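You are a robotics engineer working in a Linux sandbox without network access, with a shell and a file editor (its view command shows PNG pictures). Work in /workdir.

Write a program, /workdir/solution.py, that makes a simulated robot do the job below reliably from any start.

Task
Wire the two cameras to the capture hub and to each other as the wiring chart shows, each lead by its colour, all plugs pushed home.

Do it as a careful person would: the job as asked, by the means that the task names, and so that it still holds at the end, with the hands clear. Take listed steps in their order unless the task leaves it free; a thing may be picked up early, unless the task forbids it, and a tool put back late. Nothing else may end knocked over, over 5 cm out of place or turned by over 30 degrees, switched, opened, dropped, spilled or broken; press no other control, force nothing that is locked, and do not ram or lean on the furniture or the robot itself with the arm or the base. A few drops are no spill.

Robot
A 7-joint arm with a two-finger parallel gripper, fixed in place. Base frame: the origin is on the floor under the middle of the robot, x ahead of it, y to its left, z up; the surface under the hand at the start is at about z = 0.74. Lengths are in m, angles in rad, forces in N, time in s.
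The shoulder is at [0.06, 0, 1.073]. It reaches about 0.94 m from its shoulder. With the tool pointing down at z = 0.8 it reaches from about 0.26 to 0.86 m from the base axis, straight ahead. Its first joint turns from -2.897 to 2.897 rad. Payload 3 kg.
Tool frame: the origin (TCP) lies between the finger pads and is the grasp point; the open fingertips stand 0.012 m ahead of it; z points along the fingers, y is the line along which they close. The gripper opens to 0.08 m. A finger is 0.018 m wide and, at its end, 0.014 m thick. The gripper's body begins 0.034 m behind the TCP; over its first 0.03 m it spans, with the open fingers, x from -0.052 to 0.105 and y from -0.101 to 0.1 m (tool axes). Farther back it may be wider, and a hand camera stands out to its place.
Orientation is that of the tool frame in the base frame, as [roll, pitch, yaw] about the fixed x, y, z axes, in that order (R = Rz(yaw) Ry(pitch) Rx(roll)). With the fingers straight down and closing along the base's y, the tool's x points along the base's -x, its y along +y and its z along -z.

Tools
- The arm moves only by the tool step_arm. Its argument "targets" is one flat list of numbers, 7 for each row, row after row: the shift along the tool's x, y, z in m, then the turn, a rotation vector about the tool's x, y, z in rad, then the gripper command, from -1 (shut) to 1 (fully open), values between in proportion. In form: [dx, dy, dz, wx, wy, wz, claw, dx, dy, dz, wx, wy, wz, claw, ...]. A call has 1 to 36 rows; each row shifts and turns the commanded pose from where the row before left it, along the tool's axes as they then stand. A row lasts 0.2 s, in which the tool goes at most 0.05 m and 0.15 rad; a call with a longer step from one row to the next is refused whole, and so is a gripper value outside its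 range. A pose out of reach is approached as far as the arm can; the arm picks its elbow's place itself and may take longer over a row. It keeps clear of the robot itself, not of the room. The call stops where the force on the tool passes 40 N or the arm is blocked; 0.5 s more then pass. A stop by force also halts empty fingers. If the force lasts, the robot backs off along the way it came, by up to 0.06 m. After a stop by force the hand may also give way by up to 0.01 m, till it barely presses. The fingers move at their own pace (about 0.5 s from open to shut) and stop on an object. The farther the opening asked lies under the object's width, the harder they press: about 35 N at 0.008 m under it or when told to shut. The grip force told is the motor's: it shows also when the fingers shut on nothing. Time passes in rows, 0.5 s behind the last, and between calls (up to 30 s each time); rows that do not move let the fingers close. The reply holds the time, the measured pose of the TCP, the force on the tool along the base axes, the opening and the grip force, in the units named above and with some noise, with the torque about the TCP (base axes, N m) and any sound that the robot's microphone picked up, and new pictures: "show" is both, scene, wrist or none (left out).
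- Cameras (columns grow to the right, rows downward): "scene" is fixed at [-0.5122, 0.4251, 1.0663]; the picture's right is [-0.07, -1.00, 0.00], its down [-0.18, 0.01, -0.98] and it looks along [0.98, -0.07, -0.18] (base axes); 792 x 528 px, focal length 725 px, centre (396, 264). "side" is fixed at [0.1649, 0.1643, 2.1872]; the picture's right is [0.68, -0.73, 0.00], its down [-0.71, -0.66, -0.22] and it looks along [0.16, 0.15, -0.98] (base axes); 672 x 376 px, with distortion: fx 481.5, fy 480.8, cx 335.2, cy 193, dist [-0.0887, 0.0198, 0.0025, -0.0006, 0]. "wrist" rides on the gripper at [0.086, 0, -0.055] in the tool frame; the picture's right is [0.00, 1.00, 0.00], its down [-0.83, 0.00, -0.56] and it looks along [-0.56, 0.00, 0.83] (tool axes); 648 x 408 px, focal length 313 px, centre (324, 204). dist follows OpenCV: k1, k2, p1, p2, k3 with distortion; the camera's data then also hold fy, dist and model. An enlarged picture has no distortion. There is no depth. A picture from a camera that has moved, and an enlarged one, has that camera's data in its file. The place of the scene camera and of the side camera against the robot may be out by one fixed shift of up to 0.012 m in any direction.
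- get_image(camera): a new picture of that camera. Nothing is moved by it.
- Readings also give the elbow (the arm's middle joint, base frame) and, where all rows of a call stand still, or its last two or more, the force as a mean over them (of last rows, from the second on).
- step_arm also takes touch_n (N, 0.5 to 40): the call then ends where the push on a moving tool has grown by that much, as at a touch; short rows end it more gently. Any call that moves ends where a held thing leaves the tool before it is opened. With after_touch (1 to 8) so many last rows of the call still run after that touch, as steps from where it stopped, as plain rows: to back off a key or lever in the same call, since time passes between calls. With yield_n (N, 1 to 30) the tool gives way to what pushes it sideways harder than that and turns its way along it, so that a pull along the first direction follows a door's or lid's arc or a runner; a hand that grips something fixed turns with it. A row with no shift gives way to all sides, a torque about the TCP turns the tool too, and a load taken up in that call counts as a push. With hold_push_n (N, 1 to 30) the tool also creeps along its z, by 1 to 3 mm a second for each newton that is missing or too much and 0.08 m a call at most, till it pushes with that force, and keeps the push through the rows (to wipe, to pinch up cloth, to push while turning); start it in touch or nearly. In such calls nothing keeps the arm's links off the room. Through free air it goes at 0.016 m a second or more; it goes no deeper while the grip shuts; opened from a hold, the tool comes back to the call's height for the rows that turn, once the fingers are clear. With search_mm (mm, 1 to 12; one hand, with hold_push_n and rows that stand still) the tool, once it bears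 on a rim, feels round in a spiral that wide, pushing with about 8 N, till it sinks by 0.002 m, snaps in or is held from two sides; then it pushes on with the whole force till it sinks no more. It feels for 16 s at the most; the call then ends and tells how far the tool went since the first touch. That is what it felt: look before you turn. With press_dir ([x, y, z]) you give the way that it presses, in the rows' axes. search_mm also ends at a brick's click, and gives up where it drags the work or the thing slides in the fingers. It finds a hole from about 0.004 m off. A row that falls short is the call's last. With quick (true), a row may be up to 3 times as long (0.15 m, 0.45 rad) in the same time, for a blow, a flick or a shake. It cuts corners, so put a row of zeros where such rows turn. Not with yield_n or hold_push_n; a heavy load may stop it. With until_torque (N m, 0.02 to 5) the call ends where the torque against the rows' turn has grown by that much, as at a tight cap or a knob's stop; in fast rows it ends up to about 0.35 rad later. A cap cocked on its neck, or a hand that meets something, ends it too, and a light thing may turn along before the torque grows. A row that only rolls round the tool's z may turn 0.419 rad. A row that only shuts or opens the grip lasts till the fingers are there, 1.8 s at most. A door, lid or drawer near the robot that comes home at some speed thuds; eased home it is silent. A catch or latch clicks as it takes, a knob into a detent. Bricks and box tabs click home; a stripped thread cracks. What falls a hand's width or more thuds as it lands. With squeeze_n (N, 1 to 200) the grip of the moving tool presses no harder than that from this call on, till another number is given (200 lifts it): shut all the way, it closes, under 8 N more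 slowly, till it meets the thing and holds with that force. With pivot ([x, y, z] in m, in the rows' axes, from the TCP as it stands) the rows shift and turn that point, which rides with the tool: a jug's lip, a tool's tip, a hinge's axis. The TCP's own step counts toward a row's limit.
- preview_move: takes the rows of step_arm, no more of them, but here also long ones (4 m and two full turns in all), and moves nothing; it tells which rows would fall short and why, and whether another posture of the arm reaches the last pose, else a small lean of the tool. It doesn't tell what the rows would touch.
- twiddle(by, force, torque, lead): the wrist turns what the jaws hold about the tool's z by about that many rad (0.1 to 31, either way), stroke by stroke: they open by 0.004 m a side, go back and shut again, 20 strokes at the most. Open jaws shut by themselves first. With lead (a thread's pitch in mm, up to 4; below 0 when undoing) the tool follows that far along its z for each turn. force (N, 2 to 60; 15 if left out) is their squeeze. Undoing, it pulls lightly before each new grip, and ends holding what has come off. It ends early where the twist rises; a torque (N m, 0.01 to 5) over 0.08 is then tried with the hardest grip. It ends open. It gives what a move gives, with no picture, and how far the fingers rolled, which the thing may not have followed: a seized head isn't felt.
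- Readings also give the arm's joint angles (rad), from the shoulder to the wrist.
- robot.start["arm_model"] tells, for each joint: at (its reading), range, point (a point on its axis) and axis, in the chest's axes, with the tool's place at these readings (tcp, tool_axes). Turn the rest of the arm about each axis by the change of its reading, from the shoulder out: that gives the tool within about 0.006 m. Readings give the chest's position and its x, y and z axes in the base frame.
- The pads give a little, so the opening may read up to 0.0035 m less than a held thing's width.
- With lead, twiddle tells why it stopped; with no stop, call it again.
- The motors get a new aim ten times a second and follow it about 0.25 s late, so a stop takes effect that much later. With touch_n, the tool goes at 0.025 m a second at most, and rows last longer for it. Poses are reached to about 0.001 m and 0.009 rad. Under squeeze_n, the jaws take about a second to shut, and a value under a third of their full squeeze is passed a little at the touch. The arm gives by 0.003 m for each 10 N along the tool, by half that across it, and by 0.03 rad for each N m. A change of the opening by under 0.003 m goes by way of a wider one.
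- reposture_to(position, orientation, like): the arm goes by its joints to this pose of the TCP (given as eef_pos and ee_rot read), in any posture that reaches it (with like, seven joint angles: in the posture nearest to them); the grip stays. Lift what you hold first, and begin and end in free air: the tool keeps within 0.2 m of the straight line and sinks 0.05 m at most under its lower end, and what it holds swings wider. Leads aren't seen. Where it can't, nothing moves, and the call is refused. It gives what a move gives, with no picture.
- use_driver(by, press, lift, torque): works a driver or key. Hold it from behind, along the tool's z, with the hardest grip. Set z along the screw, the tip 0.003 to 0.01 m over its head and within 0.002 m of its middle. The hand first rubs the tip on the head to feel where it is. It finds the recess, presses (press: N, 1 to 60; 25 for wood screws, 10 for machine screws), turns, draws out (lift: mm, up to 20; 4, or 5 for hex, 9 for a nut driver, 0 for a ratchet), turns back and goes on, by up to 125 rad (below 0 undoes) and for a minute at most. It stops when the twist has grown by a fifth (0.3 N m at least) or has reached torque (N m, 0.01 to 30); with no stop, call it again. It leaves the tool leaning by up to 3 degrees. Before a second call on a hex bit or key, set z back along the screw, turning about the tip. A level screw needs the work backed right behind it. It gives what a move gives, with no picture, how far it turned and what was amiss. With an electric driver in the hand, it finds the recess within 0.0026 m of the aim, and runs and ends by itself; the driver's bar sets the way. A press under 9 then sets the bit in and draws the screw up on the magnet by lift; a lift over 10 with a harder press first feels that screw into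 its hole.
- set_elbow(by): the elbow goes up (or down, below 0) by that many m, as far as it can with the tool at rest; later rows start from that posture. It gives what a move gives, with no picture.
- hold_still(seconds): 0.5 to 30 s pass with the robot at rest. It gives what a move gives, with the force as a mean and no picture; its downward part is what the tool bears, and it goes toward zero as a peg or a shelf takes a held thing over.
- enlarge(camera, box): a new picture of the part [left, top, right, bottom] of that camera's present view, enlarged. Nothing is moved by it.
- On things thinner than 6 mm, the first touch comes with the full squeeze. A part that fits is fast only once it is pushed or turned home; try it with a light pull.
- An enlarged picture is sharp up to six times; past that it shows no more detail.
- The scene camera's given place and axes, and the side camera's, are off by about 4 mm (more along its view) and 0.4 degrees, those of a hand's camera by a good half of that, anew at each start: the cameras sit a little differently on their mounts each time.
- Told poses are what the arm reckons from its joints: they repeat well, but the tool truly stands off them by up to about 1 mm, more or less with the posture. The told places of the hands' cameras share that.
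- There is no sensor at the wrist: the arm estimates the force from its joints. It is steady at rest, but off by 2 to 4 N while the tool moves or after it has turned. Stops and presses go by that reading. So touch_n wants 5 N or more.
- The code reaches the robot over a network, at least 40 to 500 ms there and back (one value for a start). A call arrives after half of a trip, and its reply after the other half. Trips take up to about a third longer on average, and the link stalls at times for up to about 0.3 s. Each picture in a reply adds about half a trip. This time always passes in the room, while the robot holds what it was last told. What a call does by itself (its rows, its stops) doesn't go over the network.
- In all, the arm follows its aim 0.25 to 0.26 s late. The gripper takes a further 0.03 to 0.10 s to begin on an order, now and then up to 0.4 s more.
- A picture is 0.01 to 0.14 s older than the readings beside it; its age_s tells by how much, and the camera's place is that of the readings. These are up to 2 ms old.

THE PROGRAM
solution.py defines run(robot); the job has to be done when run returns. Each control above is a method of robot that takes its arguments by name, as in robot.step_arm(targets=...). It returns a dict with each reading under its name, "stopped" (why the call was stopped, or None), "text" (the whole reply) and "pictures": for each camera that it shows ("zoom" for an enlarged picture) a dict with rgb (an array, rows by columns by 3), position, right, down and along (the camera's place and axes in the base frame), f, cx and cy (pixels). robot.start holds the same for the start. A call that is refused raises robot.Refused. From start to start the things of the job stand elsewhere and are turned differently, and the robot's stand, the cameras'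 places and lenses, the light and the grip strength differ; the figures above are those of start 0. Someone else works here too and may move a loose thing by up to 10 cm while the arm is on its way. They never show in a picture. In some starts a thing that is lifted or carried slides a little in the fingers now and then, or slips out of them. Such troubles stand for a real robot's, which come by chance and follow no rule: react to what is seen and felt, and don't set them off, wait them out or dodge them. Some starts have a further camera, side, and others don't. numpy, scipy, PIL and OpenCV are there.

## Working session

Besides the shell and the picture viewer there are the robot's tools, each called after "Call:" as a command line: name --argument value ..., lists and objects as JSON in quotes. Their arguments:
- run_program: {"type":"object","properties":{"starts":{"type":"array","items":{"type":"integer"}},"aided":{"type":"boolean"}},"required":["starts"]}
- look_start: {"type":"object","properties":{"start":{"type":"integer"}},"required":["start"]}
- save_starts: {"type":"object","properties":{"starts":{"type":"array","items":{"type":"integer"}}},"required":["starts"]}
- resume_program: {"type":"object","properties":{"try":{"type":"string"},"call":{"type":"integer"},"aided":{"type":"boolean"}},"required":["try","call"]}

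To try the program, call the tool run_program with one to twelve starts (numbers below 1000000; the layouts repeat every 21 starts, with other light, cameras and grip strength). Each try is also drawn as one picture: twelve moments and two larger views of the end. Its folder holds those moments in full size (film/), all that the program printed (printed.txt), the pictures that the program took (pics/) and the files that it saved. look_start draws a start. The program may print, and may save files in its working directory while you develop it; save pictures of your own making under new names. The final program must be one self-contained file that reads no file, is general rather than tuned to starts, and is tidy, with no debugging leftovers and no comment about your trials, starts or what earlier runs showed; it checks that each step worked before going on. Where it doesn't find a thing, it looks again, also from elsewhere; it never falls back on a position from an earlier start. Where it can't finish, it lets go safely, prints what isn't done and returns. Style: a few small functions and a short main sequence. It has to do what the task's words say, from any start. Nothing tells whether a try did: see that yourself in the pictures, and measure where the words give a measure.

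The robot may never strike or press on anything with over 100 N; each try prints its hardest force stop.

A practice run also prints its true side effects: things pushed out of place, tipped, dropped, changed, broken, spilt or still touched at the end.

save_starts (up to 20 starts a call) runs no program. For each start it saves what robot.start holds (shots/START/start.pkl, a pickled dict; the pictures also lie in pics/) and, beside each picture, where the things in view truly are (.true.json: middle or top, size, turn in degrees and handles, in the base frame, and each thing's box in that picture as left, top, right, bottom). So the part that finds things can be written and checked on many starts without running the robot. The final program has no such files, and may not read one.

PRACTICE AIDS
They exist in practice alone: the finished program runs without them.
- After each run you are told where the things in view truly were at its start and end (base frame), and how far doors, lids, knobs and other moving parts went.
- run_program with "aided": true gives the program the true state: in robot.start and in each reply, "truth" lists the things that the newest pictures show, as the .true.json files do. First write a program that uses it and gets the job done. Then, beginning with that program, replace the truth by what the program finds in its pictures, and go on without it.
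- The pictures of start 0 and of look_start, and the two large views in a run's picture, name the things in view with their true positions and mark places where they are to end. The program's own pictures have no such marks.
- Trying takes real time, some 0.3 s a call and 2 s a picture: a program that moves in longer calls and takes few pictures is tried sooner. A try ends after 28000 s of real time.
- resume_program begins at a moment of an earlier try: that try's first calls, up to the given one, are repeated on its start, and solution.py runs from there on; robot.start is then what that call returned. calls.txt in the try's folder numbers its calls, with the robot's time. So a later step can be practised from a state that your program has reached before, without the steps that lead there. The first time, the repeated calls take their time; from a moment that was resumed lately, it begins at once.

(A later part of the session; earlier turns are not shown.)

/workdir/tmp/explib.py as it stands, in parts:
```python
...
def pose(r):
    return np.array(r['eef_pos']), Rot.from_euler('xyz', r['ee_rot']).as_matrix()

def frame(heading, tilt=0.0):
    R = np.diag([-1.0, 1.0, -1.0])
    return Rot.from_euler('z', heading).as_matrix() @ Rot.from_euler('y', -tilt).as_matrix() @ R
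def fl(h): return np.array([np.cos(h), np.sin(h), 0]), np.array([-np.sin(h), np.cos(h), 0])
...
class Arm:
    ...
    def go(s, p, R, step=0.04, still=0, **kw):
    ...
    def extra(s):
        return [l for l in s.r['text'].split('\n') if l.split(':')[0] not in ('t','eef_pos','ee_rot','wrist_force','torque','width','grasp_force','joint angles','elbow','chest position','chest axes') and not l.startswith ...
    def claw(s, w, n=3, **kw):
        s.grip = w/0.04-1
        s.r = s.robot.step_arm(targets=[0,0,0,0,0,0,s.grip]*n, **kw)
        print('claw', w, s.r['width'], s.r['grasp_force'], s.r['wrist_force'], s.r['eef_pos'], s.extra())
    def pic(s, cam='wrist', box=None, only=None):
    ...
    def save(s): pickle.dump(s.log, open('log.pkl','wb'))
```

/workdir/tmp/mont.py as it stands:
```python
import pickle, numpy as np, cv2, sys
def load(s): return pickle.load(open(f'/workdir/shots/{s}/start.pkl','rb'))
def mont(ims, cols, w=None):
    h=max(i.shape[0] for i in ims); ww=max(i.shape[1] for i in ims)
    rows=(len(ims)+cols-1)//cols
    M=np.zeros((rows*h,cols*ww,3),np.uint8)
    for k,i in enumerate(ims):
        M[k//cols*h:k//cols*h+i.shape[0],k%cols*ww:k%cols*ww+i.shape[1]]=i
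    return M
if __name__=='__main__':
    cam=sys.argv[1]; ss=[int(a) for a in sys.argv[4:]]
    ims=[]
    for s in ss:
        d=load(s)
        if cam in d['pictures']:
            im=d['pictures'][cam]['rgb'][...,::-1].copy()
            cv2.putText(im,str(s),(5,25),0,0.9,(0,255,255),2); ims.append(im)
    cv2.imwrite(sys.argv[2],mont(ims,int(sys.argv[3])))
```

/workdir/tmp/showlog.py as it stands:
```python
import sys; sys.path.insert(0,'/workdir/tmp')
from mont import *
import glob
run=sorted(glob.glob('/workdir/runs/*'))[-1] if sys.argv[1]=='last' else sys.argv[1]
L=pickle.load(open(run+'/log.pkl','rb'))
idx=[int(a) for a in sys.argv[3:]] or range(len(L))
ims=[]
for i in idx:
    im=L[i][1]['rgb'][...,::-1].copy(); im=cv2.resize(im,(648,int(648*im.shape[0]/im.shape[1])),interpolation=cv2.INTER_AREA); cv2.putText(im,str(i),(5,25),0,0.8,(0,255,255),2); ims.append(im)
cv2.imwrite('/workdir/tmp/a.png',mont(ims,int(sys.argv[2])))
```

Call:
run_program --starts '[0]' --aided true

```text
start 0: the program ran to its end; ended at 33 s after 22 calls; force stops 0; side effects: rig green lead a is still touched; picture: runs/004_start0/film.png
truly, at the start (base frame, m): red lead middle [0.238, 0.6, 0.743]; red plug middle [0.223, 0.702, 0.746], turned -18.0 degrees; red plug middle [0.311, 0.674, 0.746], turned -18.0 degrees; blue lead middle [0.212, 0.508, 0.744]; blue plug middle [0.238, 0.613, 0.746], turned -44.0 degrees; blue plug middle [0.319, 0.538, 0.746], turned -46.0 degrees; yellow lead middle [0.309, 0.4, 0.743]; yellow plug middle [0.306, 0.579, 0.746], turned -50.0 degrees; yellow plug middle [0.486, 0.37, 0.746], turned -49.0 degrees; green lead middle [0.456, 0.157, 0.743]; green plug middle [0.512, 0.251, 0.746], turned -61.0 degrees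; green plug middle [0.565, 0.155, 0.746], turned -61.0 degrees; black lead middle [0.74, 0.068, 0.743]; black plug middle [0.707, 0.166, 0.746], turned -8.0 degrees; black plug middle [0.798, 0.153, 0.746], turned -8.0 degrees
truly, at the end (base frame, m): red lead middle [0.238, 0.6, 0.743]; red plug middle [0.223, 0.702, 0.746], turned -18.0 degrees; red plug middle [0.311, 0.674, 0.746], turned -18.0 degrees; blue lead middle [0.212, 0.508, 0.744]; blue plug middle [0.238, 0.613, 0.746], turned -44.0 degrees; blue plug middle [0.319, 0.538, 0.746], turned -46.0 degrees; yellow lead middle [0.309, 0.4, 0.743]; yellow plug middle [0.306, 0.579, 0.746], turned -50.0 degrees; yellow plug middle [0.486, 0.37, 0.746], turned -49.0 degrees; green lead middle [0.446, 0.285, 0.757]; green plug middle [0.482, 0.423, 0.79], turned -45.0 degrees; green plug middle [0.552, 0.176, 0.746], turned -117.0 degrees; black lead middle [0.74, 0.068, 0.743]; black plug middle [0.707, 0.166, 0.746], turned -8.0 degrees; black plug middle [0.798, 0.153, 0.746], turned -8.0 degrees; wiring chart middle [0.598, 0.685, 0.873], turned -43.0 degrees
.7] 0.0354 []
claw 0.0 0.0172 35.4 [-1.0, 3.9, 0.4] [0.509, 0.2493, 0.7537] ['mean force: [-1.01, 3.88, 0.5]']
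    {'name': 'green plug', 'centre': [0.512, 0.251, 0.746], 'yaw': -61.0, 'tilt': 90, 'foot_top_z': [0.74, 0.752]}
    {'name': 'green plug', 'centre': [0.565, 0.155, 0.746], 'yaw': -61.0, 'tilt': 90, 'foot_top_z': [0.74, 0.752]}
go [0.5094 0.2495 0.804 ] err [ 0.62 -0.05  1.1 ] [0.0005 0.0003 0.0064] None [-1.9, 3.9, -1.3] 0.0172 []
    {'name': 'green plug', 'centre': [0.513, 0.251, 0.797], 'yaw': -61.0, 'tilt': 90, 'foot_top_z': [0.791, 0.803]}
    {'name': 'green plug', 'centre': [0.565, 0.155, 0.746], 'yaw': -61.0, 'tilt': 90, 'foot_top_z': [0.74, 0.752]}
    {'name': 'green plug', 'centre': [0.513, 0.251, 0.797], 'yaw': -61.0, 'tilt': 90, 'foot_top_z': [0.791, 0.803]}
    {'name': 'green plug', 'centre': [0.565, 0.155, 0.746], 'yaw': -61.0, 'tilt': 90, 'foot_top_z': [0.74, 0.752]}
go [0.4362 0.3774 0.8063] err [ 0.74  0.36 -1.5 ] [ 0.0003 -0.0025 -0.0046] None [-1.4, 1.2, 1.2] 0.0172 []
go [0.4689 0.4098 0.7963] err [-1.05 -0.19  1.  ] [-0.0011 -0.0011  0.0034] None [-1.1, 1.1, 0.2] 0.0172 ['mean force: [-1.24, 0.85, 0.17]']
    {'name': 'green plug', 'centre': [0.47, 0.412, 0.79], 'yaw': -45.0, 'tilt': 90, 'foot_top_z': [0.783, 0.796]}
    {'name': 'green plug', 'centre': [0.553, 0.174, 0.746], 'yaw': -114.0, 'tilt': 90, 'foot_top_z': [0.74, 0.752]}
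    {'name': 'green plug', 'centre': [0.47, 0.412, 0.79], 'yaw': -45.0, 'tilt': 90, 'foot_top_z': [0.783, 0.796]}
    {'name': 'green plug', 'centre': [0.553, 0.174, 0.746], 'yaw': -114.0, 'tilt': 90, 'foot_top_z': [0.74, 0.752]}
go [0.4824 0.4232 0.7963] err [-2.86 -3.36  1.2 ] [-0.001   0.0033  0.0014] stopped in row 10: the force on the tool changed by as much as was asked; the commanded pose now lies on the row's line, as far along as the tool got [-2.5, -1.3, 3.3] 0.0172 ['heard: snap', "stopped in row 10: the force on the tool changed by as much as was asked; the commanded pose now lies on the row's line, as far along as the tool got"]
    {'name': 'green plug', 'centre': [0.482, 0.423, 0.79], 'yaw': -45.0, 'tilt': 91, 'foot_top_z': [0.783, 0.796]}
    {'name': 'green plug', 'centre': [0.552, 0.176, 0.746], 'yaw': -117.0, 'tilt': 90, 'foot_top_z': [0.74, 0.752]}
    {'name': 'green plug', 'centre': [0.482, 0.423, 0.79], 'yaw': -45.0, 'tilt': 91, 'foot_top_z': [0.783, 0.796]}
    {'name': 'green plug', 'centre': [0.552, 0.176, 0.746], 'yaw': -117.0, 'tilt': 90, 'foot_top_z': [0.74, 0.752]}
```

```bash
cd /workdir; python3 tmp/showlog.py last 3
```

```text
(no output)
```

View /workdir/tmp/a.png

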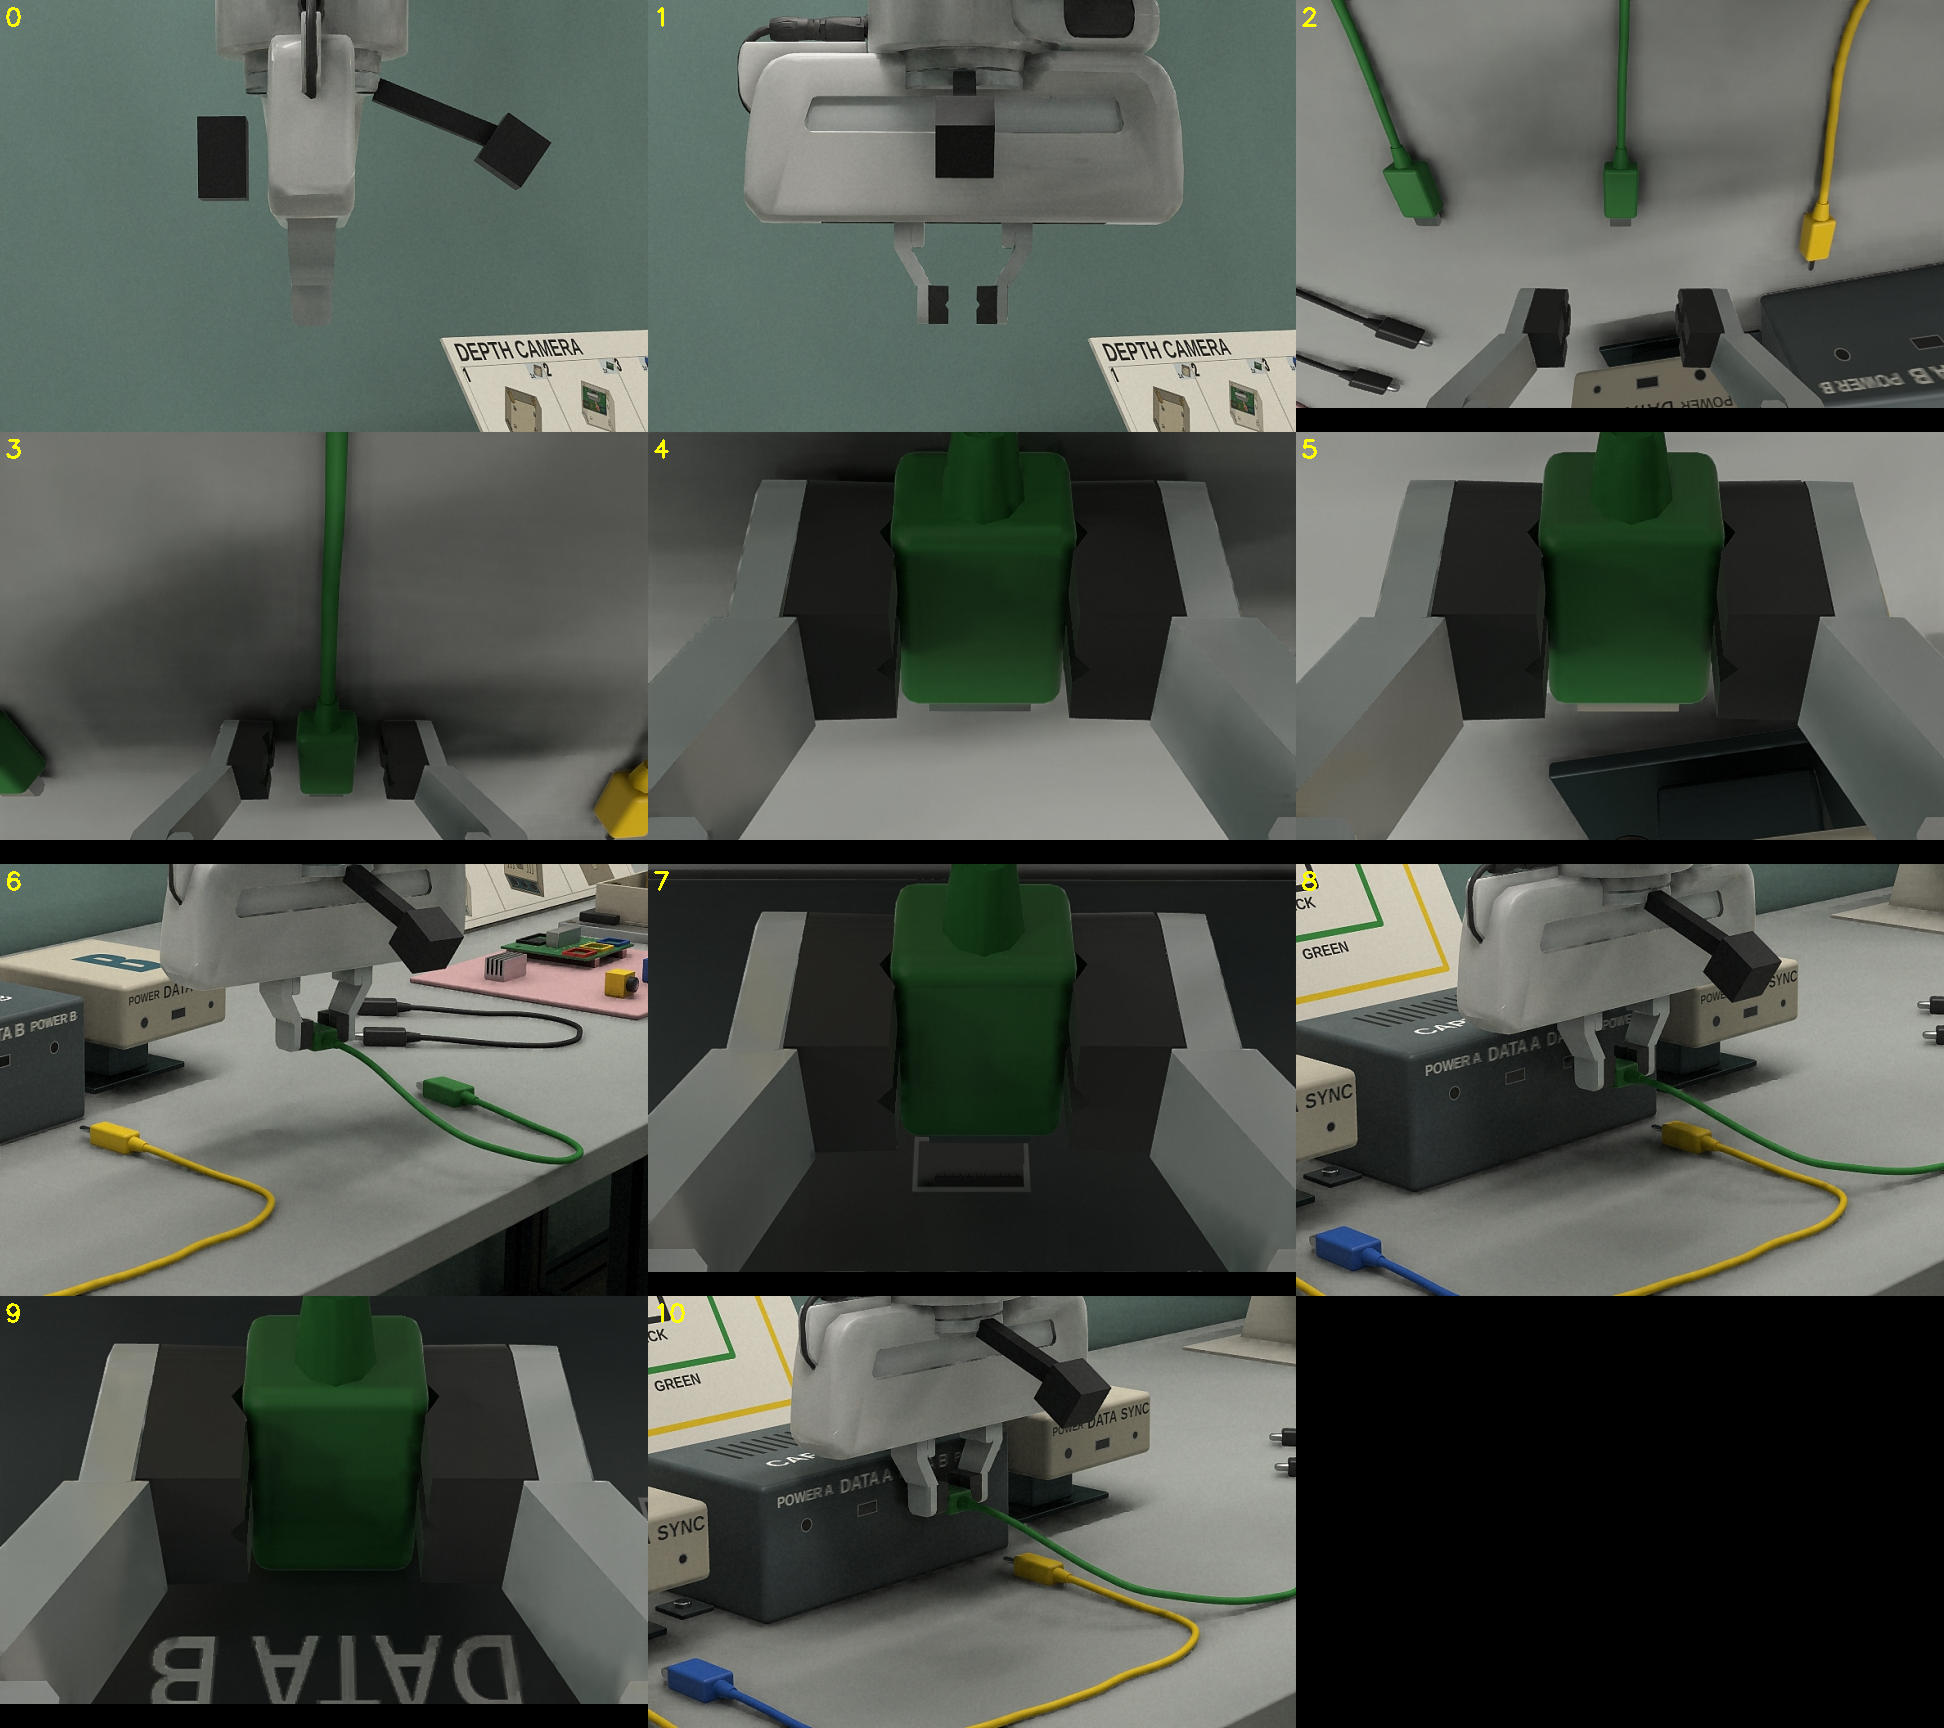

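```bash
cd /workdir
cat > tmp/main.py <<'E'
def look(a, c, h, dist, tilt=0.0, half=81):
    R=frame(h,tilt); along=R@np.array([-0.56,0,0.83]); cam=c-dist*along
    a.go(cam-R@np.array([0.086,0,-0.055]),R,still=2)
    a.pic(box=[324-half,204-half*408/648,324+half,204+half*408/648])
def run(robot):
    a = Arm(robot)
    for c,yaw in (([0.565,0.155],-61),([0.707,0.166],-8),([0.486,0.37],-49)):
        c=np.array(c+[0.746]); h=np.radians(yaw+90)
        if yaw==-49: hs=[h,h+1.2]
        elif yaw==-8: hs=[h-1.57,h]
        else: hs=[h,h-1.57]
        for hh in hs:
            look(a,c,hh,0.16 if yaw!=-49 else 0.19,0.0,70)
        look(a,c,hs[0]+(1.57 if yaw!=-8 else 0),0.2,-0.5,56)
    a.save()
E
cat tmp/explib.py tmp/main.py > solution.py
```

```text
(no output)
```

Call:
run_program --starts '[0]' --aided true

```text
start 0: the program ran to its end; ended at 39 s after 18 calls; force stops 0; side effects: none; picture: runs/005_start0/film.png
truly, at the start (base frame, m): red lead middle [0.238, 0.6, 0.743]; red plug middle [0.223, 0.702, 0.746], turned -18.0 degrees; red plug middle [0.311, 0.674, 0.746], turned -18.0 degrees; blue lead middle [0.212, 0.508, 0.744]; blue plug middle [0.238, 0.613, 0.746], turned -44.0 degrees; blue plug middle [0.319, 0.538, 0.746], turned -46.0 degrees; yellow lead middle [0.309, 0.4, 0.743]; yellow plug middle [0.306, 0.579, 0.746], turned -50.0 degrees; yellow plug middle [0.486, 0.37, 0.746], turned -49.0 degrees; green lead middle [0.456, 0.157, 0.743]; green plug middle [0.512, 0.251, 0.746], turned -61.0 degrees; green plug middle [0.565, 0.155, 0.746], turned -61.0 degrees; black lead middle [0.74, 0.068, 0.743]; black plug middle [0.707, 0.166, 0.746], turned -8.0 degrees; black plug middle [0.798, 0.153, 0.746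], turned -8.0 degrees
truly, at the end (base frame, m): red lead middle [0.238, 0.6, 0.743]; red plug middle [0.223, 0.702, 0.746], turned -18.0 degrees; red plug middle [0.311, 0.674, 0.746], turned -18.0 degrees; blue lead middle [0.212, 0.508, 0.744]; blue plug middle [0.238, 0.613, 0.746], turned -44.0 degrees; blue plug middle [0.319, 0.538, 0.746], turned -46.0 degrees; yellow lead middle [0.309, 0.4, 0.743]; yellow plug middle [0.306, 0.579, 0.746], turned -50.0 degrees; yellow plug middle [0.486, 0.37, 0.746], turned -49.0 degrees; green lead middle [0.456, 0.157, 0.743]; green plug middle [0.512, 0.251, 0.746], turned -61.0 degrees; green plug middle [0.565, 0.155, 0.746], turned -61.0 degrees; black lead middle [0.74, 0.068, 0.743]; black plug middle [0.707, 0.166, 0.746], turned -8.0 degrees; black plug middle [0.798, 0.153, 0.746], turned -8.0 degrees; wiring chart middle [0.598, 0.685, 0.873], turned -43.0 degrees
go [0.5619 0.1533 0.8238] err [-0.05 -0.05 -0.3 ] [ 0.0005  0.0003 -0.0036] None [-1.9, 1.6, 1.2] 0.08 ['mean force: [-1.56, 1.57, 1.2]']
go [0.5633 0.1581 0.8238] err [-0.05 -0.15 -0.2 ] [-0.0001 -0.0019  0.0013] None [-3.8, 2.1, -0.4] 0.08 ['mean force: [-3.76, 1.71, -0.52]']
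go [0.5503 0.1816 0.8559] err [-0.18  0.6   0.02] [-0.0007  0.0032  0.0027] None [-0.7, 0.6, 0.0] 0.08 ['mean force: [-0.87, 0.63, 0.16]']
go [0.7034 0.1665 0.8238] err [-0.03 -0.5  -0.3 ] [-0.0006  0.0001 -0.0008] None [-2.6, 1.9, -0.3] 0.08 ['mean force: [-2.55, 1.92, 0.13]']
go [0.7065 0.1624 0.8238] err [ 0.3  -0.54  0.2 ] [-0.0045 -0.003   0.0004] None [-0.9, 3.0, 0.5] 0.08 ['mean force: [-1.06, 2.84, 0.72]']
go [0.7371 0.1618 0.8559] err [-0.41  0.11 -0.28] [-0.0005  0.0001 -0.0015] None [-0.6, 2.7, -0.1] 0.08 ['mean force: [-1.37, 3.29, 0.17]']
go [0.4706 0.3566 0.8487] err [0.3  0.28 1.5 ] [ 0.0055  0.0022 -0.002 ] None [-0.9, 2.6, 1.7] 0.08 ['mean force: [-0.55, 2.88, 1.57]']
go [0.4929 0.3508 0.8487] err [ 0.4  0.3 -0.1] [-0.004   0.0024  0.003 ] None [-1.9, 2.6, 0.9] 0.08 ['mean force: [-1.87, 2.6, 0.67]']
go [0.4661 0.393  0.8559] err [ 0.13 -0.16  0.22] [ 0.0015 -0.0063 -0.0048] None [1.5, 0.7, -0.1] 0.08 ['mean force: [1.64, 0.25, 0.2]']
```

```bash
cd /workdir; python3 tmp/showlog.py last 3
```

```text
(no output)
```

View /workdir/tmp/a.png

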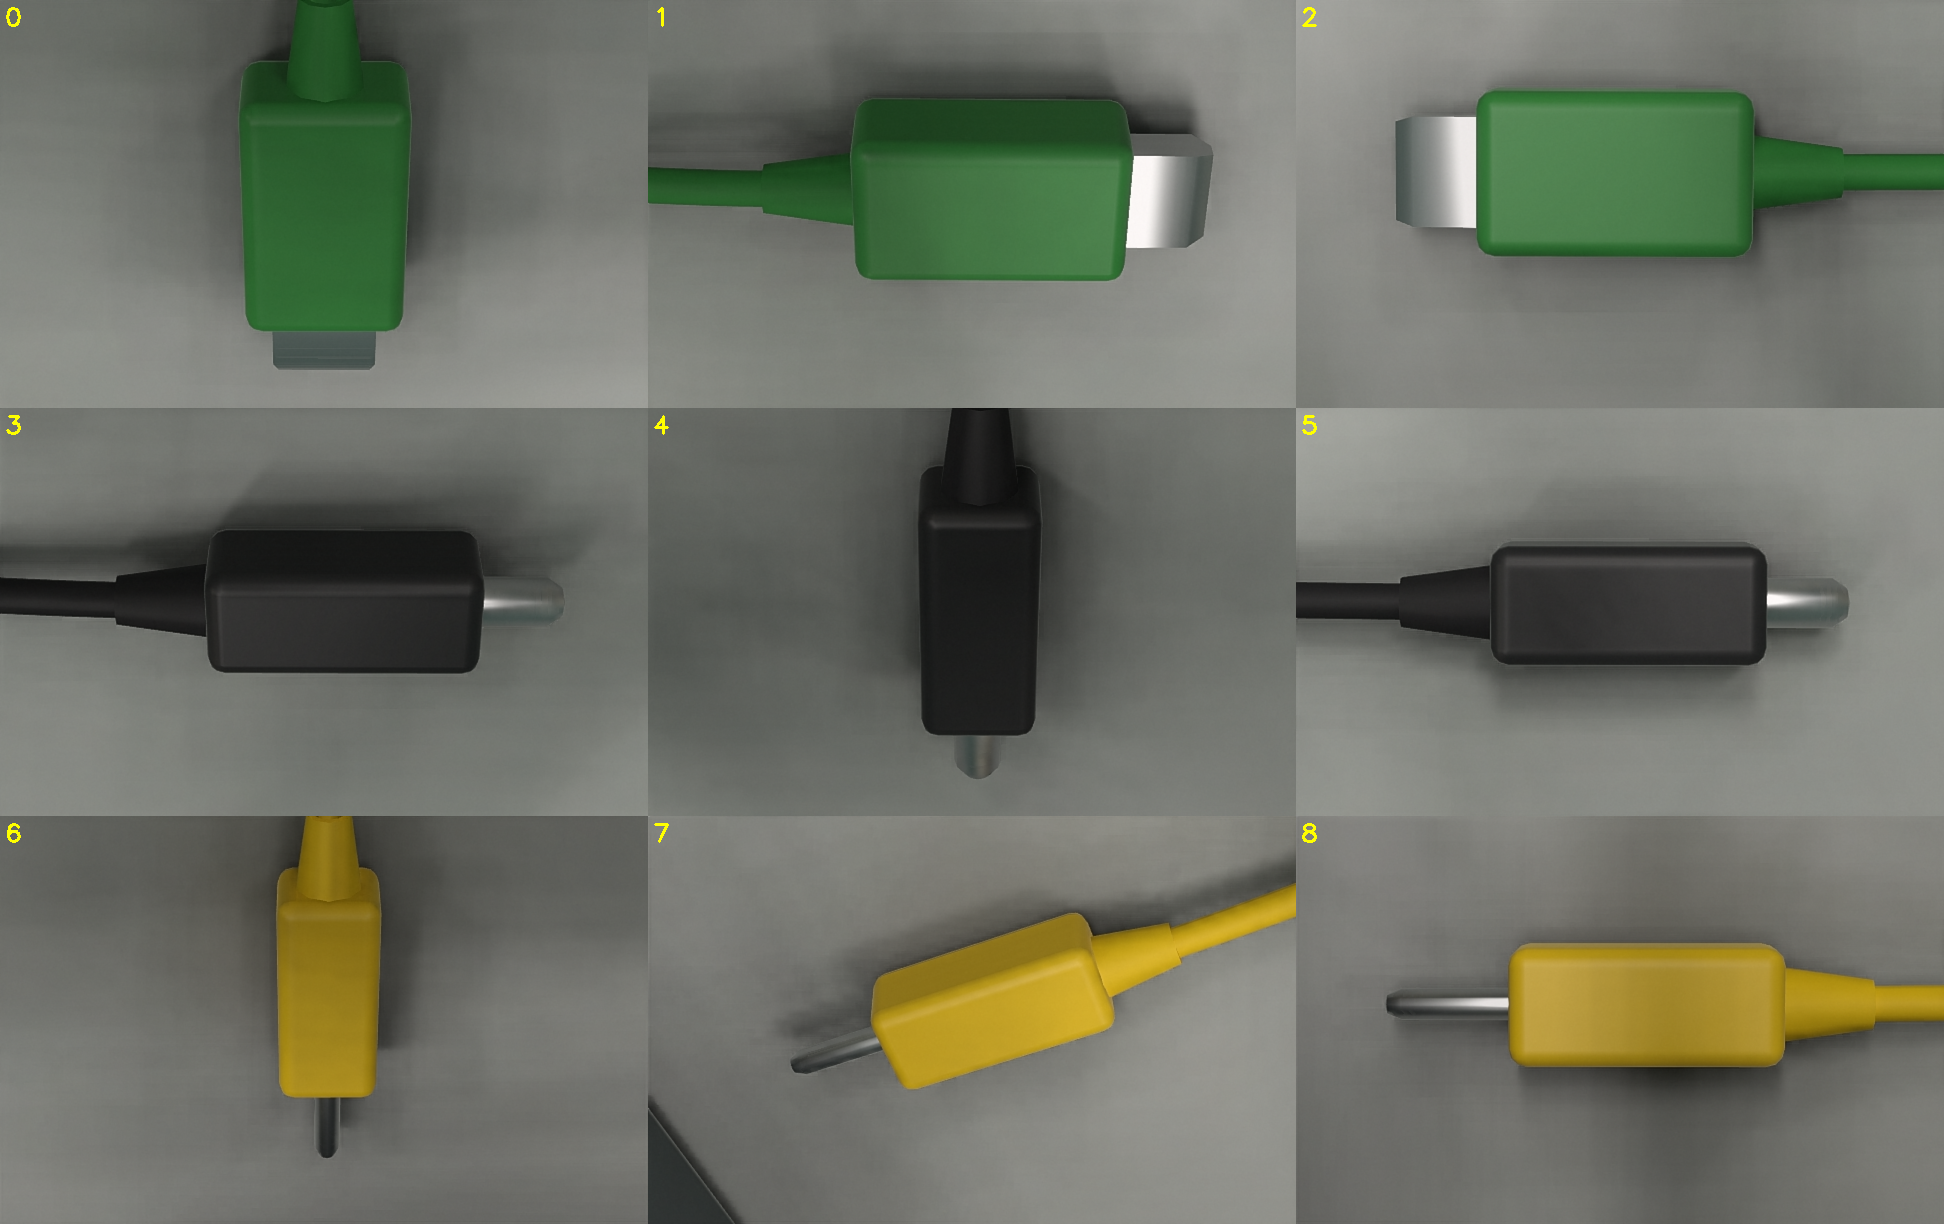

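```bash
cd /workdir
cat > tmp/main.py <<'E'
def run(robot):
    import io, contextlib
    a = Arm(robot)
    for name,c,yaw,tip,port in (('yellow plug',[0.486,0.37,0.746],-49,.014,[.6238,.296,.788]),('green plug',[0.512,0.251,0.746],-61,.009,[.4916,.4323,.788])):
        h=np.radians(yaw+90); f,l=fl(h); c=np.array(c)-f*(tip-0.01)/2
        g=c-0.002*f+0.007*Z
        with contextlib.redirect_stdout(io.StringIO()):
            a.claw(0.035,2)
            a.go(g+0.12*Z, frame(h))
            a.go(g, frame(h), step=0.02, still=1)
            a.claw(0.0,4)
            a.go(g+0.05*Z, frame(h), step=0.02)
            h=np.radians(44.7); f,l=fl(h); port=np.array(port)
            q=port+0.007*Z-(0.017+tip)*f
            a.go(q-0.03*f+0.01*Z, frame(h), step=0.03); 
        for dy,dz in [(0,0),(1,0),(2,0),(3,0),(-1,0),(-2,0),(-3,0),(0,1),(0,2),(0,3),(0,-1),(0,-2),(0,-3)]:
            o=(dy*l+dz*Z)/1000
            with contextlib.redirect_stdout(io.StringIO()):
                a.go(q+o-0.003*f, frame(h), step=0.01, still=2)
                p0=pose(a.r)[0]-q; F0=np.array(a.r['wrist_force'])
                a.go(q+o+(tip+0.008)*f, frame(h), step=0.003, touch_n=15)
                p1=pose(a.r)[0]-q; ex=[e[:22] for e in a.extra()]; F1=np.array(a.r['wrist_force'])-F0
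                a.go(pose(a.r)[0]-(p1@f+0.003)*f, frame(h), step=0.004)
            print(name,dy,dz,'from',np.round([p0@f*1e3,p0@l*1e3,p0[2]*1e3],1),'to',np.round([p1@f*1e3,p1@l*1e3,p1[2]*1e3],1),np.round([F1@f,F1@l,F1[2]],1),ex,a.extra())
        a.pic(box=[216,272,432,408],only=name)
        a.go(q-0.005*f, frame(h), step=0.01, still=2); a.pic(box=[216,272,432,408])
        a.go(q+(tip+0.008)*f, frame(h), step=0.003, touch_n=20); a.pic(box=[216,272,432,408],only=name)
        a.claw(0.024); a.go(pose(a.r)[0]+0.06*Z,frame(h)); a.pic(only=name)
    a.save()
E
cat tmp/explib.py tmp/main.py > solution.py
```

```text
(no output)
```

Call:
run_program --starts '[0]' --aided true

```text
start 0: the program ran to its end; ended at 172 s after 106 calls; force stops 1, the hardest at 40 N; side effects: rig yellow lead is still touched; picture: runs/006_start0/film.png
truly, at the start (base frame, m): red lead middle [0.238, 0.6, 0.743]; red plug middle [0.223, 0.702, 0.746], turned -18.0 degrees; red plug middle [0.311, 0.674, 0.746], turned -18.0 degrees; blue lead middle [0.212, 0.508, 0.744]; blue plug middle [0.238, 0.613, 0.746], turned -44.0 degrees; blue plug middle [0.319, 0.538, 0.746], turned -46.0 degrees; yellow lead middle [0.309, 0.4, 0.743]; yellow plug middle [0.306, 0.579, 0.746], turned -50.0 degrees; yellow plug middle [0.486, 0.37, 0.746], turned -49.0 degrees; green lead middle [0.456, 0.157, 0.743]; green plug middle [0.512, 0.251, 0.746], turned -61.0 degrees; green plug middle [0.565, 0.155, 0.746], turned -61.0 degrees; black lead middle [0.74, 0.068, 0.743]; black plug middle [0.707, 0.166, 0.746], turned -8.0 degrees; black plug middle [0.798, 0.153, 0.746], turned -8.0 degrees
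truly, at the end (base frame, m): red lead middle [0.238, 0.6, 0.743]; red plug middle [0.223, 0.702, 0.746], turned -18.0 degrees; red plug middle [0.311, 0.674, 0.746], turned -18.0 degrees; blue lead middle [0.215, 0.506, 0.744]; blue plug middle [0.238, 0.613, 0.746], turned -44.0 degrees; blue plug middle [0.321, 0.537, 0.746], turned -42.0 degrees; yellow lead middle [0.451, 0.4, 0.819]; yellow plug middle [0.297, 0.556, 0.749], turned 29.0 degrees; yellow plug middle [0.615, 0.287, 0.79], turned -48.0 degrees; green lead middle [0.446, 0.279, 0.756]; green plug middle [0.48, 0.416, 0.789], turned -36.0 degrees; green plug middle [0.554, 0.176, 0.746], turned -118.0 degrees; black lead middle [0.74, 0.068, 0.743]; black plug middle [0.707, 0.166, 0.746], turned -8.0 degrees; black plug middle [0.798, 0.153, 0.746], turned -8.0 degrees; wiring chart middle [0.598, 0.685, 0.873], turned -43.0 degrees
0 N']
green plug 0 2 from [-3.4 -0.3  2. ] to [ 9.7 -0.2  1.8] [0.4 3.1 2.5] ['heard: snap', 'stops so far: 1, the h', 'stopped in row 7: the '] ['heard: pop', 'stops so far: 1, the hardest at 40 N']
green plug 0 3 from [-3.3  0.3  2.3] to [ 9.9 -0.2  1.8] [-4.  -1.9  0.2] ['heard: snap', 'stops so far: 1, the h', 'stopped in row 7: the '] ['heard: pop', 'stops so far: 1, the hardest at 40 N']
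green plug 0 -1 from [-2.6  0.3 -1. ] to [ 0.7 -0.4 -2.2] [-0.3  2.1 -0.8] ['stops so far: 1, the h', 'stopped in row 5: the '] ['stops so far: 1, the hardest at 40 N']
green plug 0 -2 from [-3.3  0.1 -2.7] to [ 1.   0.8 -3.2] [-4.  -1.4  0. ] ['stops so far: 1, the h', 'stopped in row 5: the '] ['stops so far: 1, the hardest at 40 N']
green plug 0 -3 from [-2.7 -0.2 -2.4] to [ 0.9  0.1 -3.8] [-0.7  2.1  2.7] ['stops so far: 1, the h', 'stopped in row 5: the '] ['stops so far: 1, the hardest at 40 N']
    {'name': 'green plug', 'centre': [0.473, 0.414, 0.785], 'yaw': -45.0, 'tilt': 91, 'foot_top_z': [0.779, 0.791]}
    {'name': 'green plug', 'centre': [0.554, 0.176, 0.746], 'yaw': -118.0, 'tilt': 90, 'foot_top_z': [0.74, 0.752]}
go [0.4696 0.4105 0.795 ] err [0.43 0.21 0.2 ] [-0.0059  0.0068 -0.0016] None [0.3, 0.1, 0.0] 0.0172 ['mean force: [0.32, -0.07, -0.12]', 'stops so far: 1, the hardest at 40 N']
go [0.4852 0.426  0.795 ] err [-9.7  -9.37  1.6 ] [ 0.0038 -0.0047 -0.0016] stopped in row 6: the force on the tool changed by as much as was asked; the commanded pose now lies on the row's line, as far along as the tool got [1.2, 0.8, 3.1] 0.0172 ['stops so far: 1, the hardest at 40 N', "stopped in row 6: the force on the tool changed by as much as was asked; the commanded pose now lies on the row's line, as far along as the tool got"]
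    {'name': 'green plug', 'centre': [0.477, 0.418, 0.79], 'yaw': -45.0, 'tilt': 90, 'foot_top_z': [0.784, 0.796]}
    {'name': 'green plug', 'centre': [0.554, 0.176, 0.746], 'yaw': -118.0, 'tilt': 90, 'foot_top_z': [0.74, 0.752]}
claw 0.024 0.0241 0.1 [-0.7, -0.3, 0.6] [0.4754, 0.4164, 0.7953] ['mean force: [-0.38, -0.17, 0.96]', 'stops so far: 1, the hardest at 40 N']
go [0.4754 0.4164 0.8553] err [ 0.5 -0.5 -0.3] [0.0047 0.0018 0.0054] None [-0.2, -1.5, 1.9] 0.0242 ['stops so far: 1, the hardest at 40 N']
    {'name': 'green plug', 'centre': [0.48, 0.416, 0.789], 'yaw': -36.0, 'tilt': 92, 'foot_top_z': [0.782, 0.796]}
    {'name': 'green plug', 'centre': [0.554, 0.176, 0.746], 'yaw': -118.0, 'tilt': 90, 'foot_top_z': [0.74, 0.752]}
```

```bash
cd /workdir; python3 tmp/showlog.py last 4; cut -c1-220 $(ls -d runs/* | tail -1)/printed.txt | head -16
```

```text
yellow plug 0 0 from [-3.2  0.   0.3] to [13.8 -1.3  0.8] [ 2.  -4.5 -3. ] ['stopped in row 9: the '] []
yellow plug 1 0 from [-3.   1.6 -0.2] to [ 4.8  1.2 -0.6] [-5.   2.2  3.1] ['stopped in row 6: the '] []
yellow plug 2 0 from [-3.2  2.7 -0.1] to [ 4.7  1.7 -0.4] [-4.2 -1.8  0.7] ['stopped in row 6: the '] []
yellow plug 3 0 from [-3.2  3.1  0.4] to [ 4.5  2.8 -0.9] [-2.5  0.6  0.4] ['stopped in row 6: the '] []
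yellow plug -1 0 from [-2.8 -1.2  0.2] to [13.  -1.7  0.5] [ 3.   0.  -1.7] ['stopped in row 9: the '] []
yellow plug -2 0 from [-2.4 -1.2 -0.2] to [13.3 -1.4  0.5] [-0.9  1.   0.6] ['stopped in row 9: the '] []
yellow plug -3 0 from [-2.9 -3.1 -0.2] to [ 6.5 -1.8  0.3] [-3.6  3.7  4.6] ['stopped in row 6: the '] []
yellow plug 0 1 from [-2.8  0.5  1.6] to [12.8 -1.7  0.6] [-0.3 -2.4 -0.3] ['stopped in row 8: the '] []
yellow plug 0 2 from [-3.1  0.1  1.9] to [12.9 -1.4  0.5] [-0.  -4.3 -5.7] ['stopped in row 9: the '] []
yellow plug 0 3 from [-3.3 -0.3  3.2] to [13.4 -1.3  0.7] [ 3.9 -3.7 -0.7] ['stopped in row 9: the '] []
yellow plug 0 -1 from [-2.9  0.7 -1.7] to [ 5.8 -0.6 -0.7] [-4.5  2.7  2.6] ['stopped in row 6: the '] []
yellow plug 0 -2 from [-3.   0.5 -1.9] to [ 4.6  0.4 -3.1] [-2.4  0.4  1.4] ['stopped in row 6: the '] []
yellow plug 0 -3 from [-2.9 -0.2 -3.7] to [ 4.7 -0.4 -4.1] [-3.9 -2.  -0.3] ['stopped in row 6: the '] []
    {'name': 'yellow plug', 'centre': [0.298, 0.56, 0.747], 'yaw': 6.0, 'tilt': 85, 'foot_top_z': [0.739, 0.756]}
    {'name': 'yellow plug', 'centre': [0.603, 0.276, 0.784], 'yaw': -45.0, 'tilt': 96, 'foot_top_z': [0.775, 0.793]}
go [0.5982 0.2707 0.795 ] err [ 0.49 -0.88 -0.2 ] [ 0.0061 -0.001   0.0034] None [0.5, -2.3, 0.4] 0.0121 ['mean force: [0.48, -2.08, 0.36]']
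```

View /workdir/tmp/a.png

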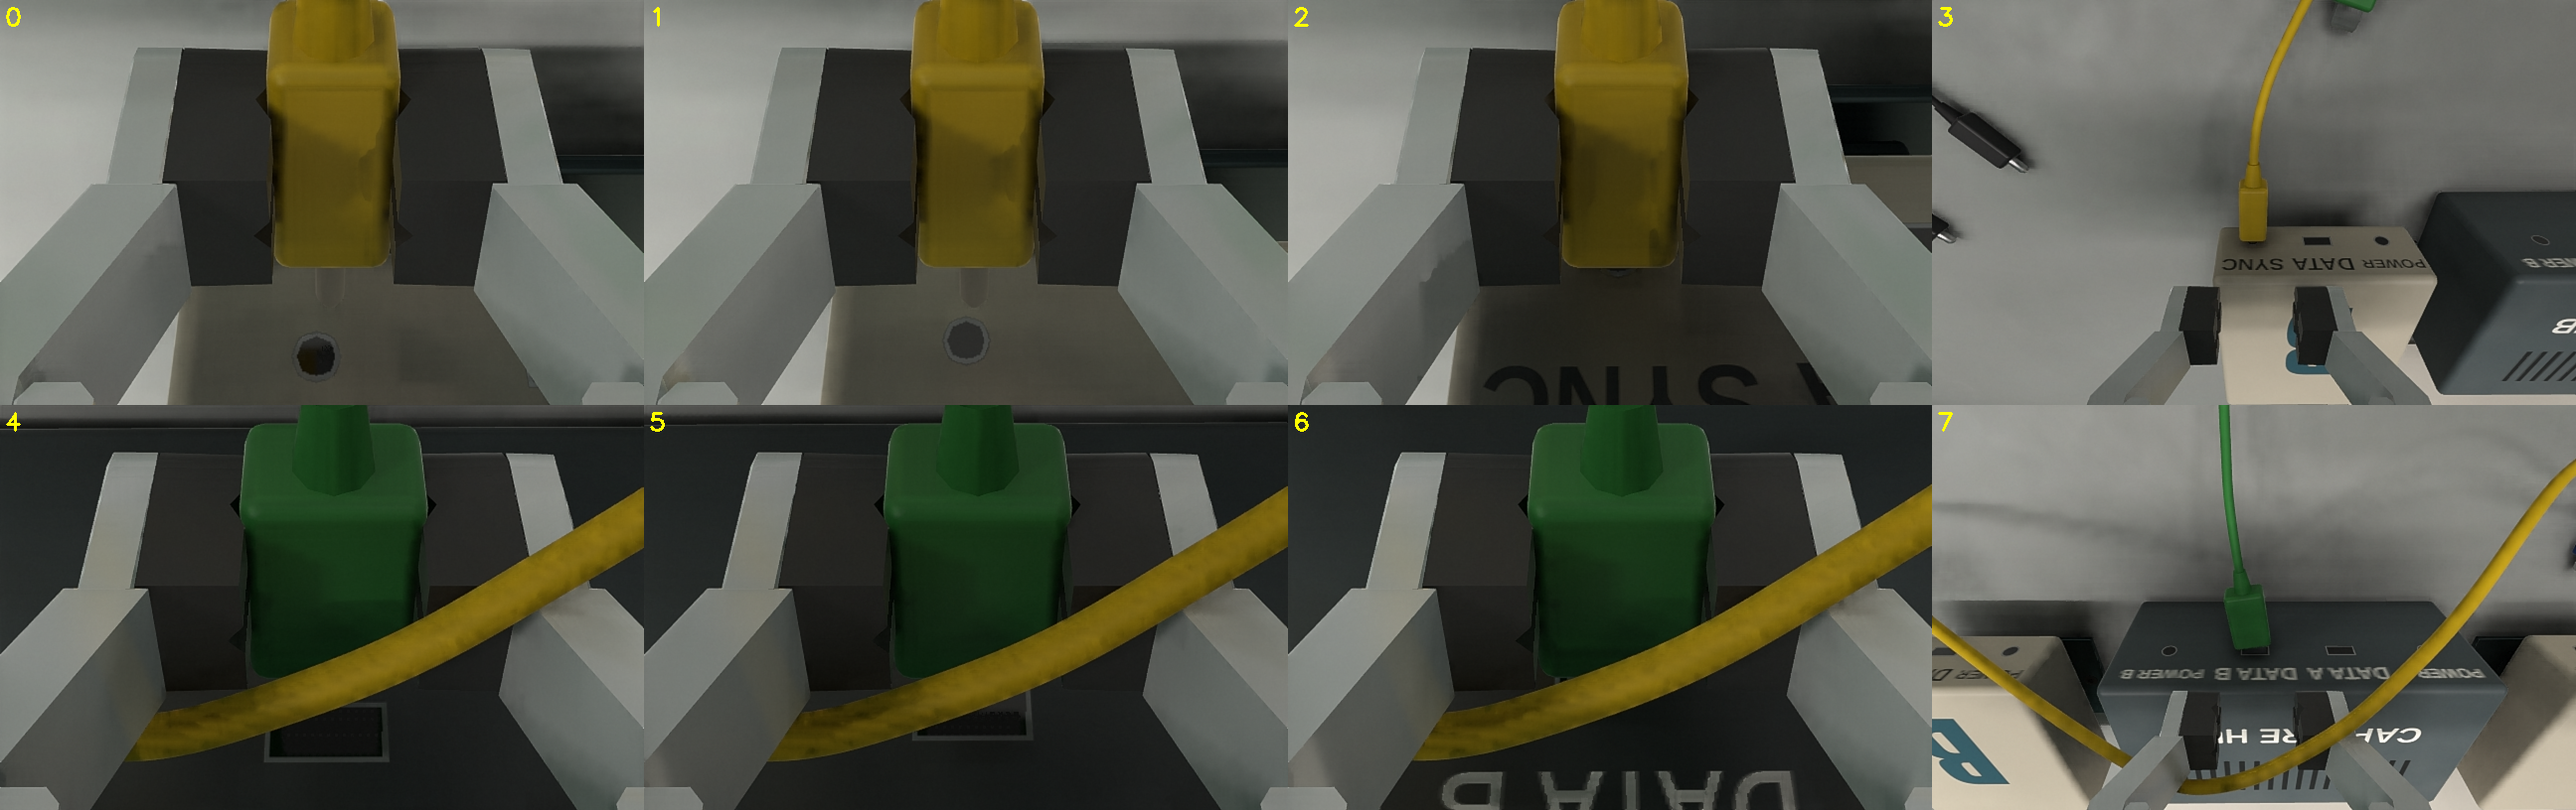

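```bash
cd /workdir; cut -c1-250 runs/006_start0/printed.txt | sed -n '17,36p' | sed "s/'stops so far[^']*',\?//g; s/stopped in row [0-9]*: the force on the tool changed.*got//"
```

```text
go [0.6174 0.2897 0.795 ] err [-4.5  -6.47  0.7 ] [-0.0088  0.0067 -0.0086]  [2.1, -0.7, 0.2] 0.0121 
    {'name': 'yellow plug', 'centre': [0.298, 0.56, 0.747], 'yaw': 6.0, 'tilt': 85, 'foot_top_z': [0.739, 0.756]}
    {'name': 'yellow plug', 'centre': [0.616, 0.286, 0.788], 'yaw': -46.0, 'tilt': 95, 'foot_top_z': [0.78, 0.796]}
claw 0.024 0.0241 0.1 [-0.6, 0.1, 1.3] [0.611, 0.2844, 0.7945] ['mean force: [-0.03, 0.09, 1.03]']
go [0.611  0.2844 0.8545] err [ 0.3 -0.6 -0.2] [-0.0011  0.0017 -0.0036] None [-1.6, 1.0, 0.1] 0.0241 []
    {'name': 'yellow plug', 'centre': [0.298, 0.56, 0.747], 'yaw': 6.0, 'tilt': 85, 'foot_top_z': [0.739, 0.756]}
    {'name': 'yellow plug', 'centre': [0.615, 0.286, 0.789], 'yaw': -46.0, 'tilt': 91, 'foot_top_z': [0.783, 0.796]}
green plug 0 0 from [-3.3 -0.4  0.3] to [9.7 0.1 1.3] [ 0.6 -3.2  3.5] ['heard: snap',  'stopped in row 7: the '] ['heard: pop', ]
green plug 1 0 from [-2.7  1.4 -0.5] to [ 3.8 -0.1  1.1] [1.8 0.  2.7] [ 'stopped in row 5: the '] []
green plug 2 0 from [-3.3  2.5 -0.5] to [ 0.8  1.7 -0.8] [-1.7  0.6 -1.2] [ 'stopped in row 5: the '] []
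green plug 3 0 from [-3.   2.5 -0.2] to [ 0.7  2.3 -1.2] [-3.5  0.2  0.9] [ 'stopped in row 5: the '] []
green plug -1 0 from [-3.3 -0.9  0.1] to [ 4.2 -0.6  1.3] [0.6 0.1 2.5] [ 'stopped in row 5: the '] []
green plug -2 0 from [-2.8 -1.2  0.3] to [ 1.  -2.3 -0.8] [ 1.1 -0.3  0.6] [ 'stopped in row 5: the '] []
green plug -3 0 from [-3.2 -3.2 -0.3] to [ 0.9 -3.2 -1.4] [-3.9  0.5 -2.4] [ 'stopped in row 5: the '] []
green plug 0 1 from [-3.2 -0.1  0.7] to [8.3 0.  1.6] [ 5.9 -1.5  0.8] ['heard: snap',  'stopped in row 6: the '] ['heard: pop', ]
green plug 0 2 from [-3.4 -0.3  2. ] to [ 9.7 -0.2  1.8] [0.4 3.1 2.5] ['heard: snap',  'stopped in row 7: the '] ['heard: pop', ]
green plug 0 3 from [-3.3  0.3  2.3] to [ 9.9 -0.2  1.8] [-4.  -1.9  0.2] ['heard: snap',  'stopped in row 7: the '] ['heard: pop', ]
green plug 0 -1 from [-2.6  0.3 -1. ] to [ 0.7 -0.4 -2.2] [-0.3  2.1 -0.8] [ 'stopped in row 5: the '] []
green plug 0 -2 from [-3.3  0.1 -2.7] to [ 1.   0.8 -3.2] [-4.  -1.4  0. ] [ 'stopped in row 5: the '] []
green plug 0 -3 from [-2.7 -0.2 -2.4] to [ 0.9  0.1 -3.8] [-0.7  2.1  2.7] [ 'stopped in row 5: the '] []
```

```bash
cd /workdir; ls runs/006_start0/film; sed -n '50,62p' runs/006_start0/calls.txt; python3 - <<'E'
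import sys,glob; sys.path.insert(0,'/workdir/tmp')
from mont import *
fs=sorted(glob.glob('runs/006_start0/film/*.png'))
ims=[cv2.imread(f) for f in fs]; print([i.shape for i in ims])
cv2.imwrite('tmp/a.png',mont([ims[i][200:480,100:700] for i in (4,6,8,10) ],2))
E
```

```text
00_0s.png
01_11s.png
02_31s.png
03_42s.png
04_59s.png
05_70s.png
06_87s.png
07_98s.png
08_115s.png
09_130s.png
10_155s.png
11_172s.png
50 87.4 s enlarge
51 89.2 s step_arm
52 90.5 s step_arm
53 90.8 s get_image
54 92.5 s step_arm
55 93.9 s step_arm
56 96.2 s step_arm
57 98.1 s step_arm
58 99.6 s step_arm
59 101.6 s step_arm
60 103.5 s step_arm
61 105.8 s step_arm
62 107.5 s step_arm
[(400, 640, 3), (400, 640, 3), (400, 640, 3), (400, 640, 3), (400, 640, 3), (400, 640, 3), (400, 640, 3), (400, 640, 3), (400, 640, 3), (400, 640, 3), (400, 640, 3), (400, 640, 3)]
```

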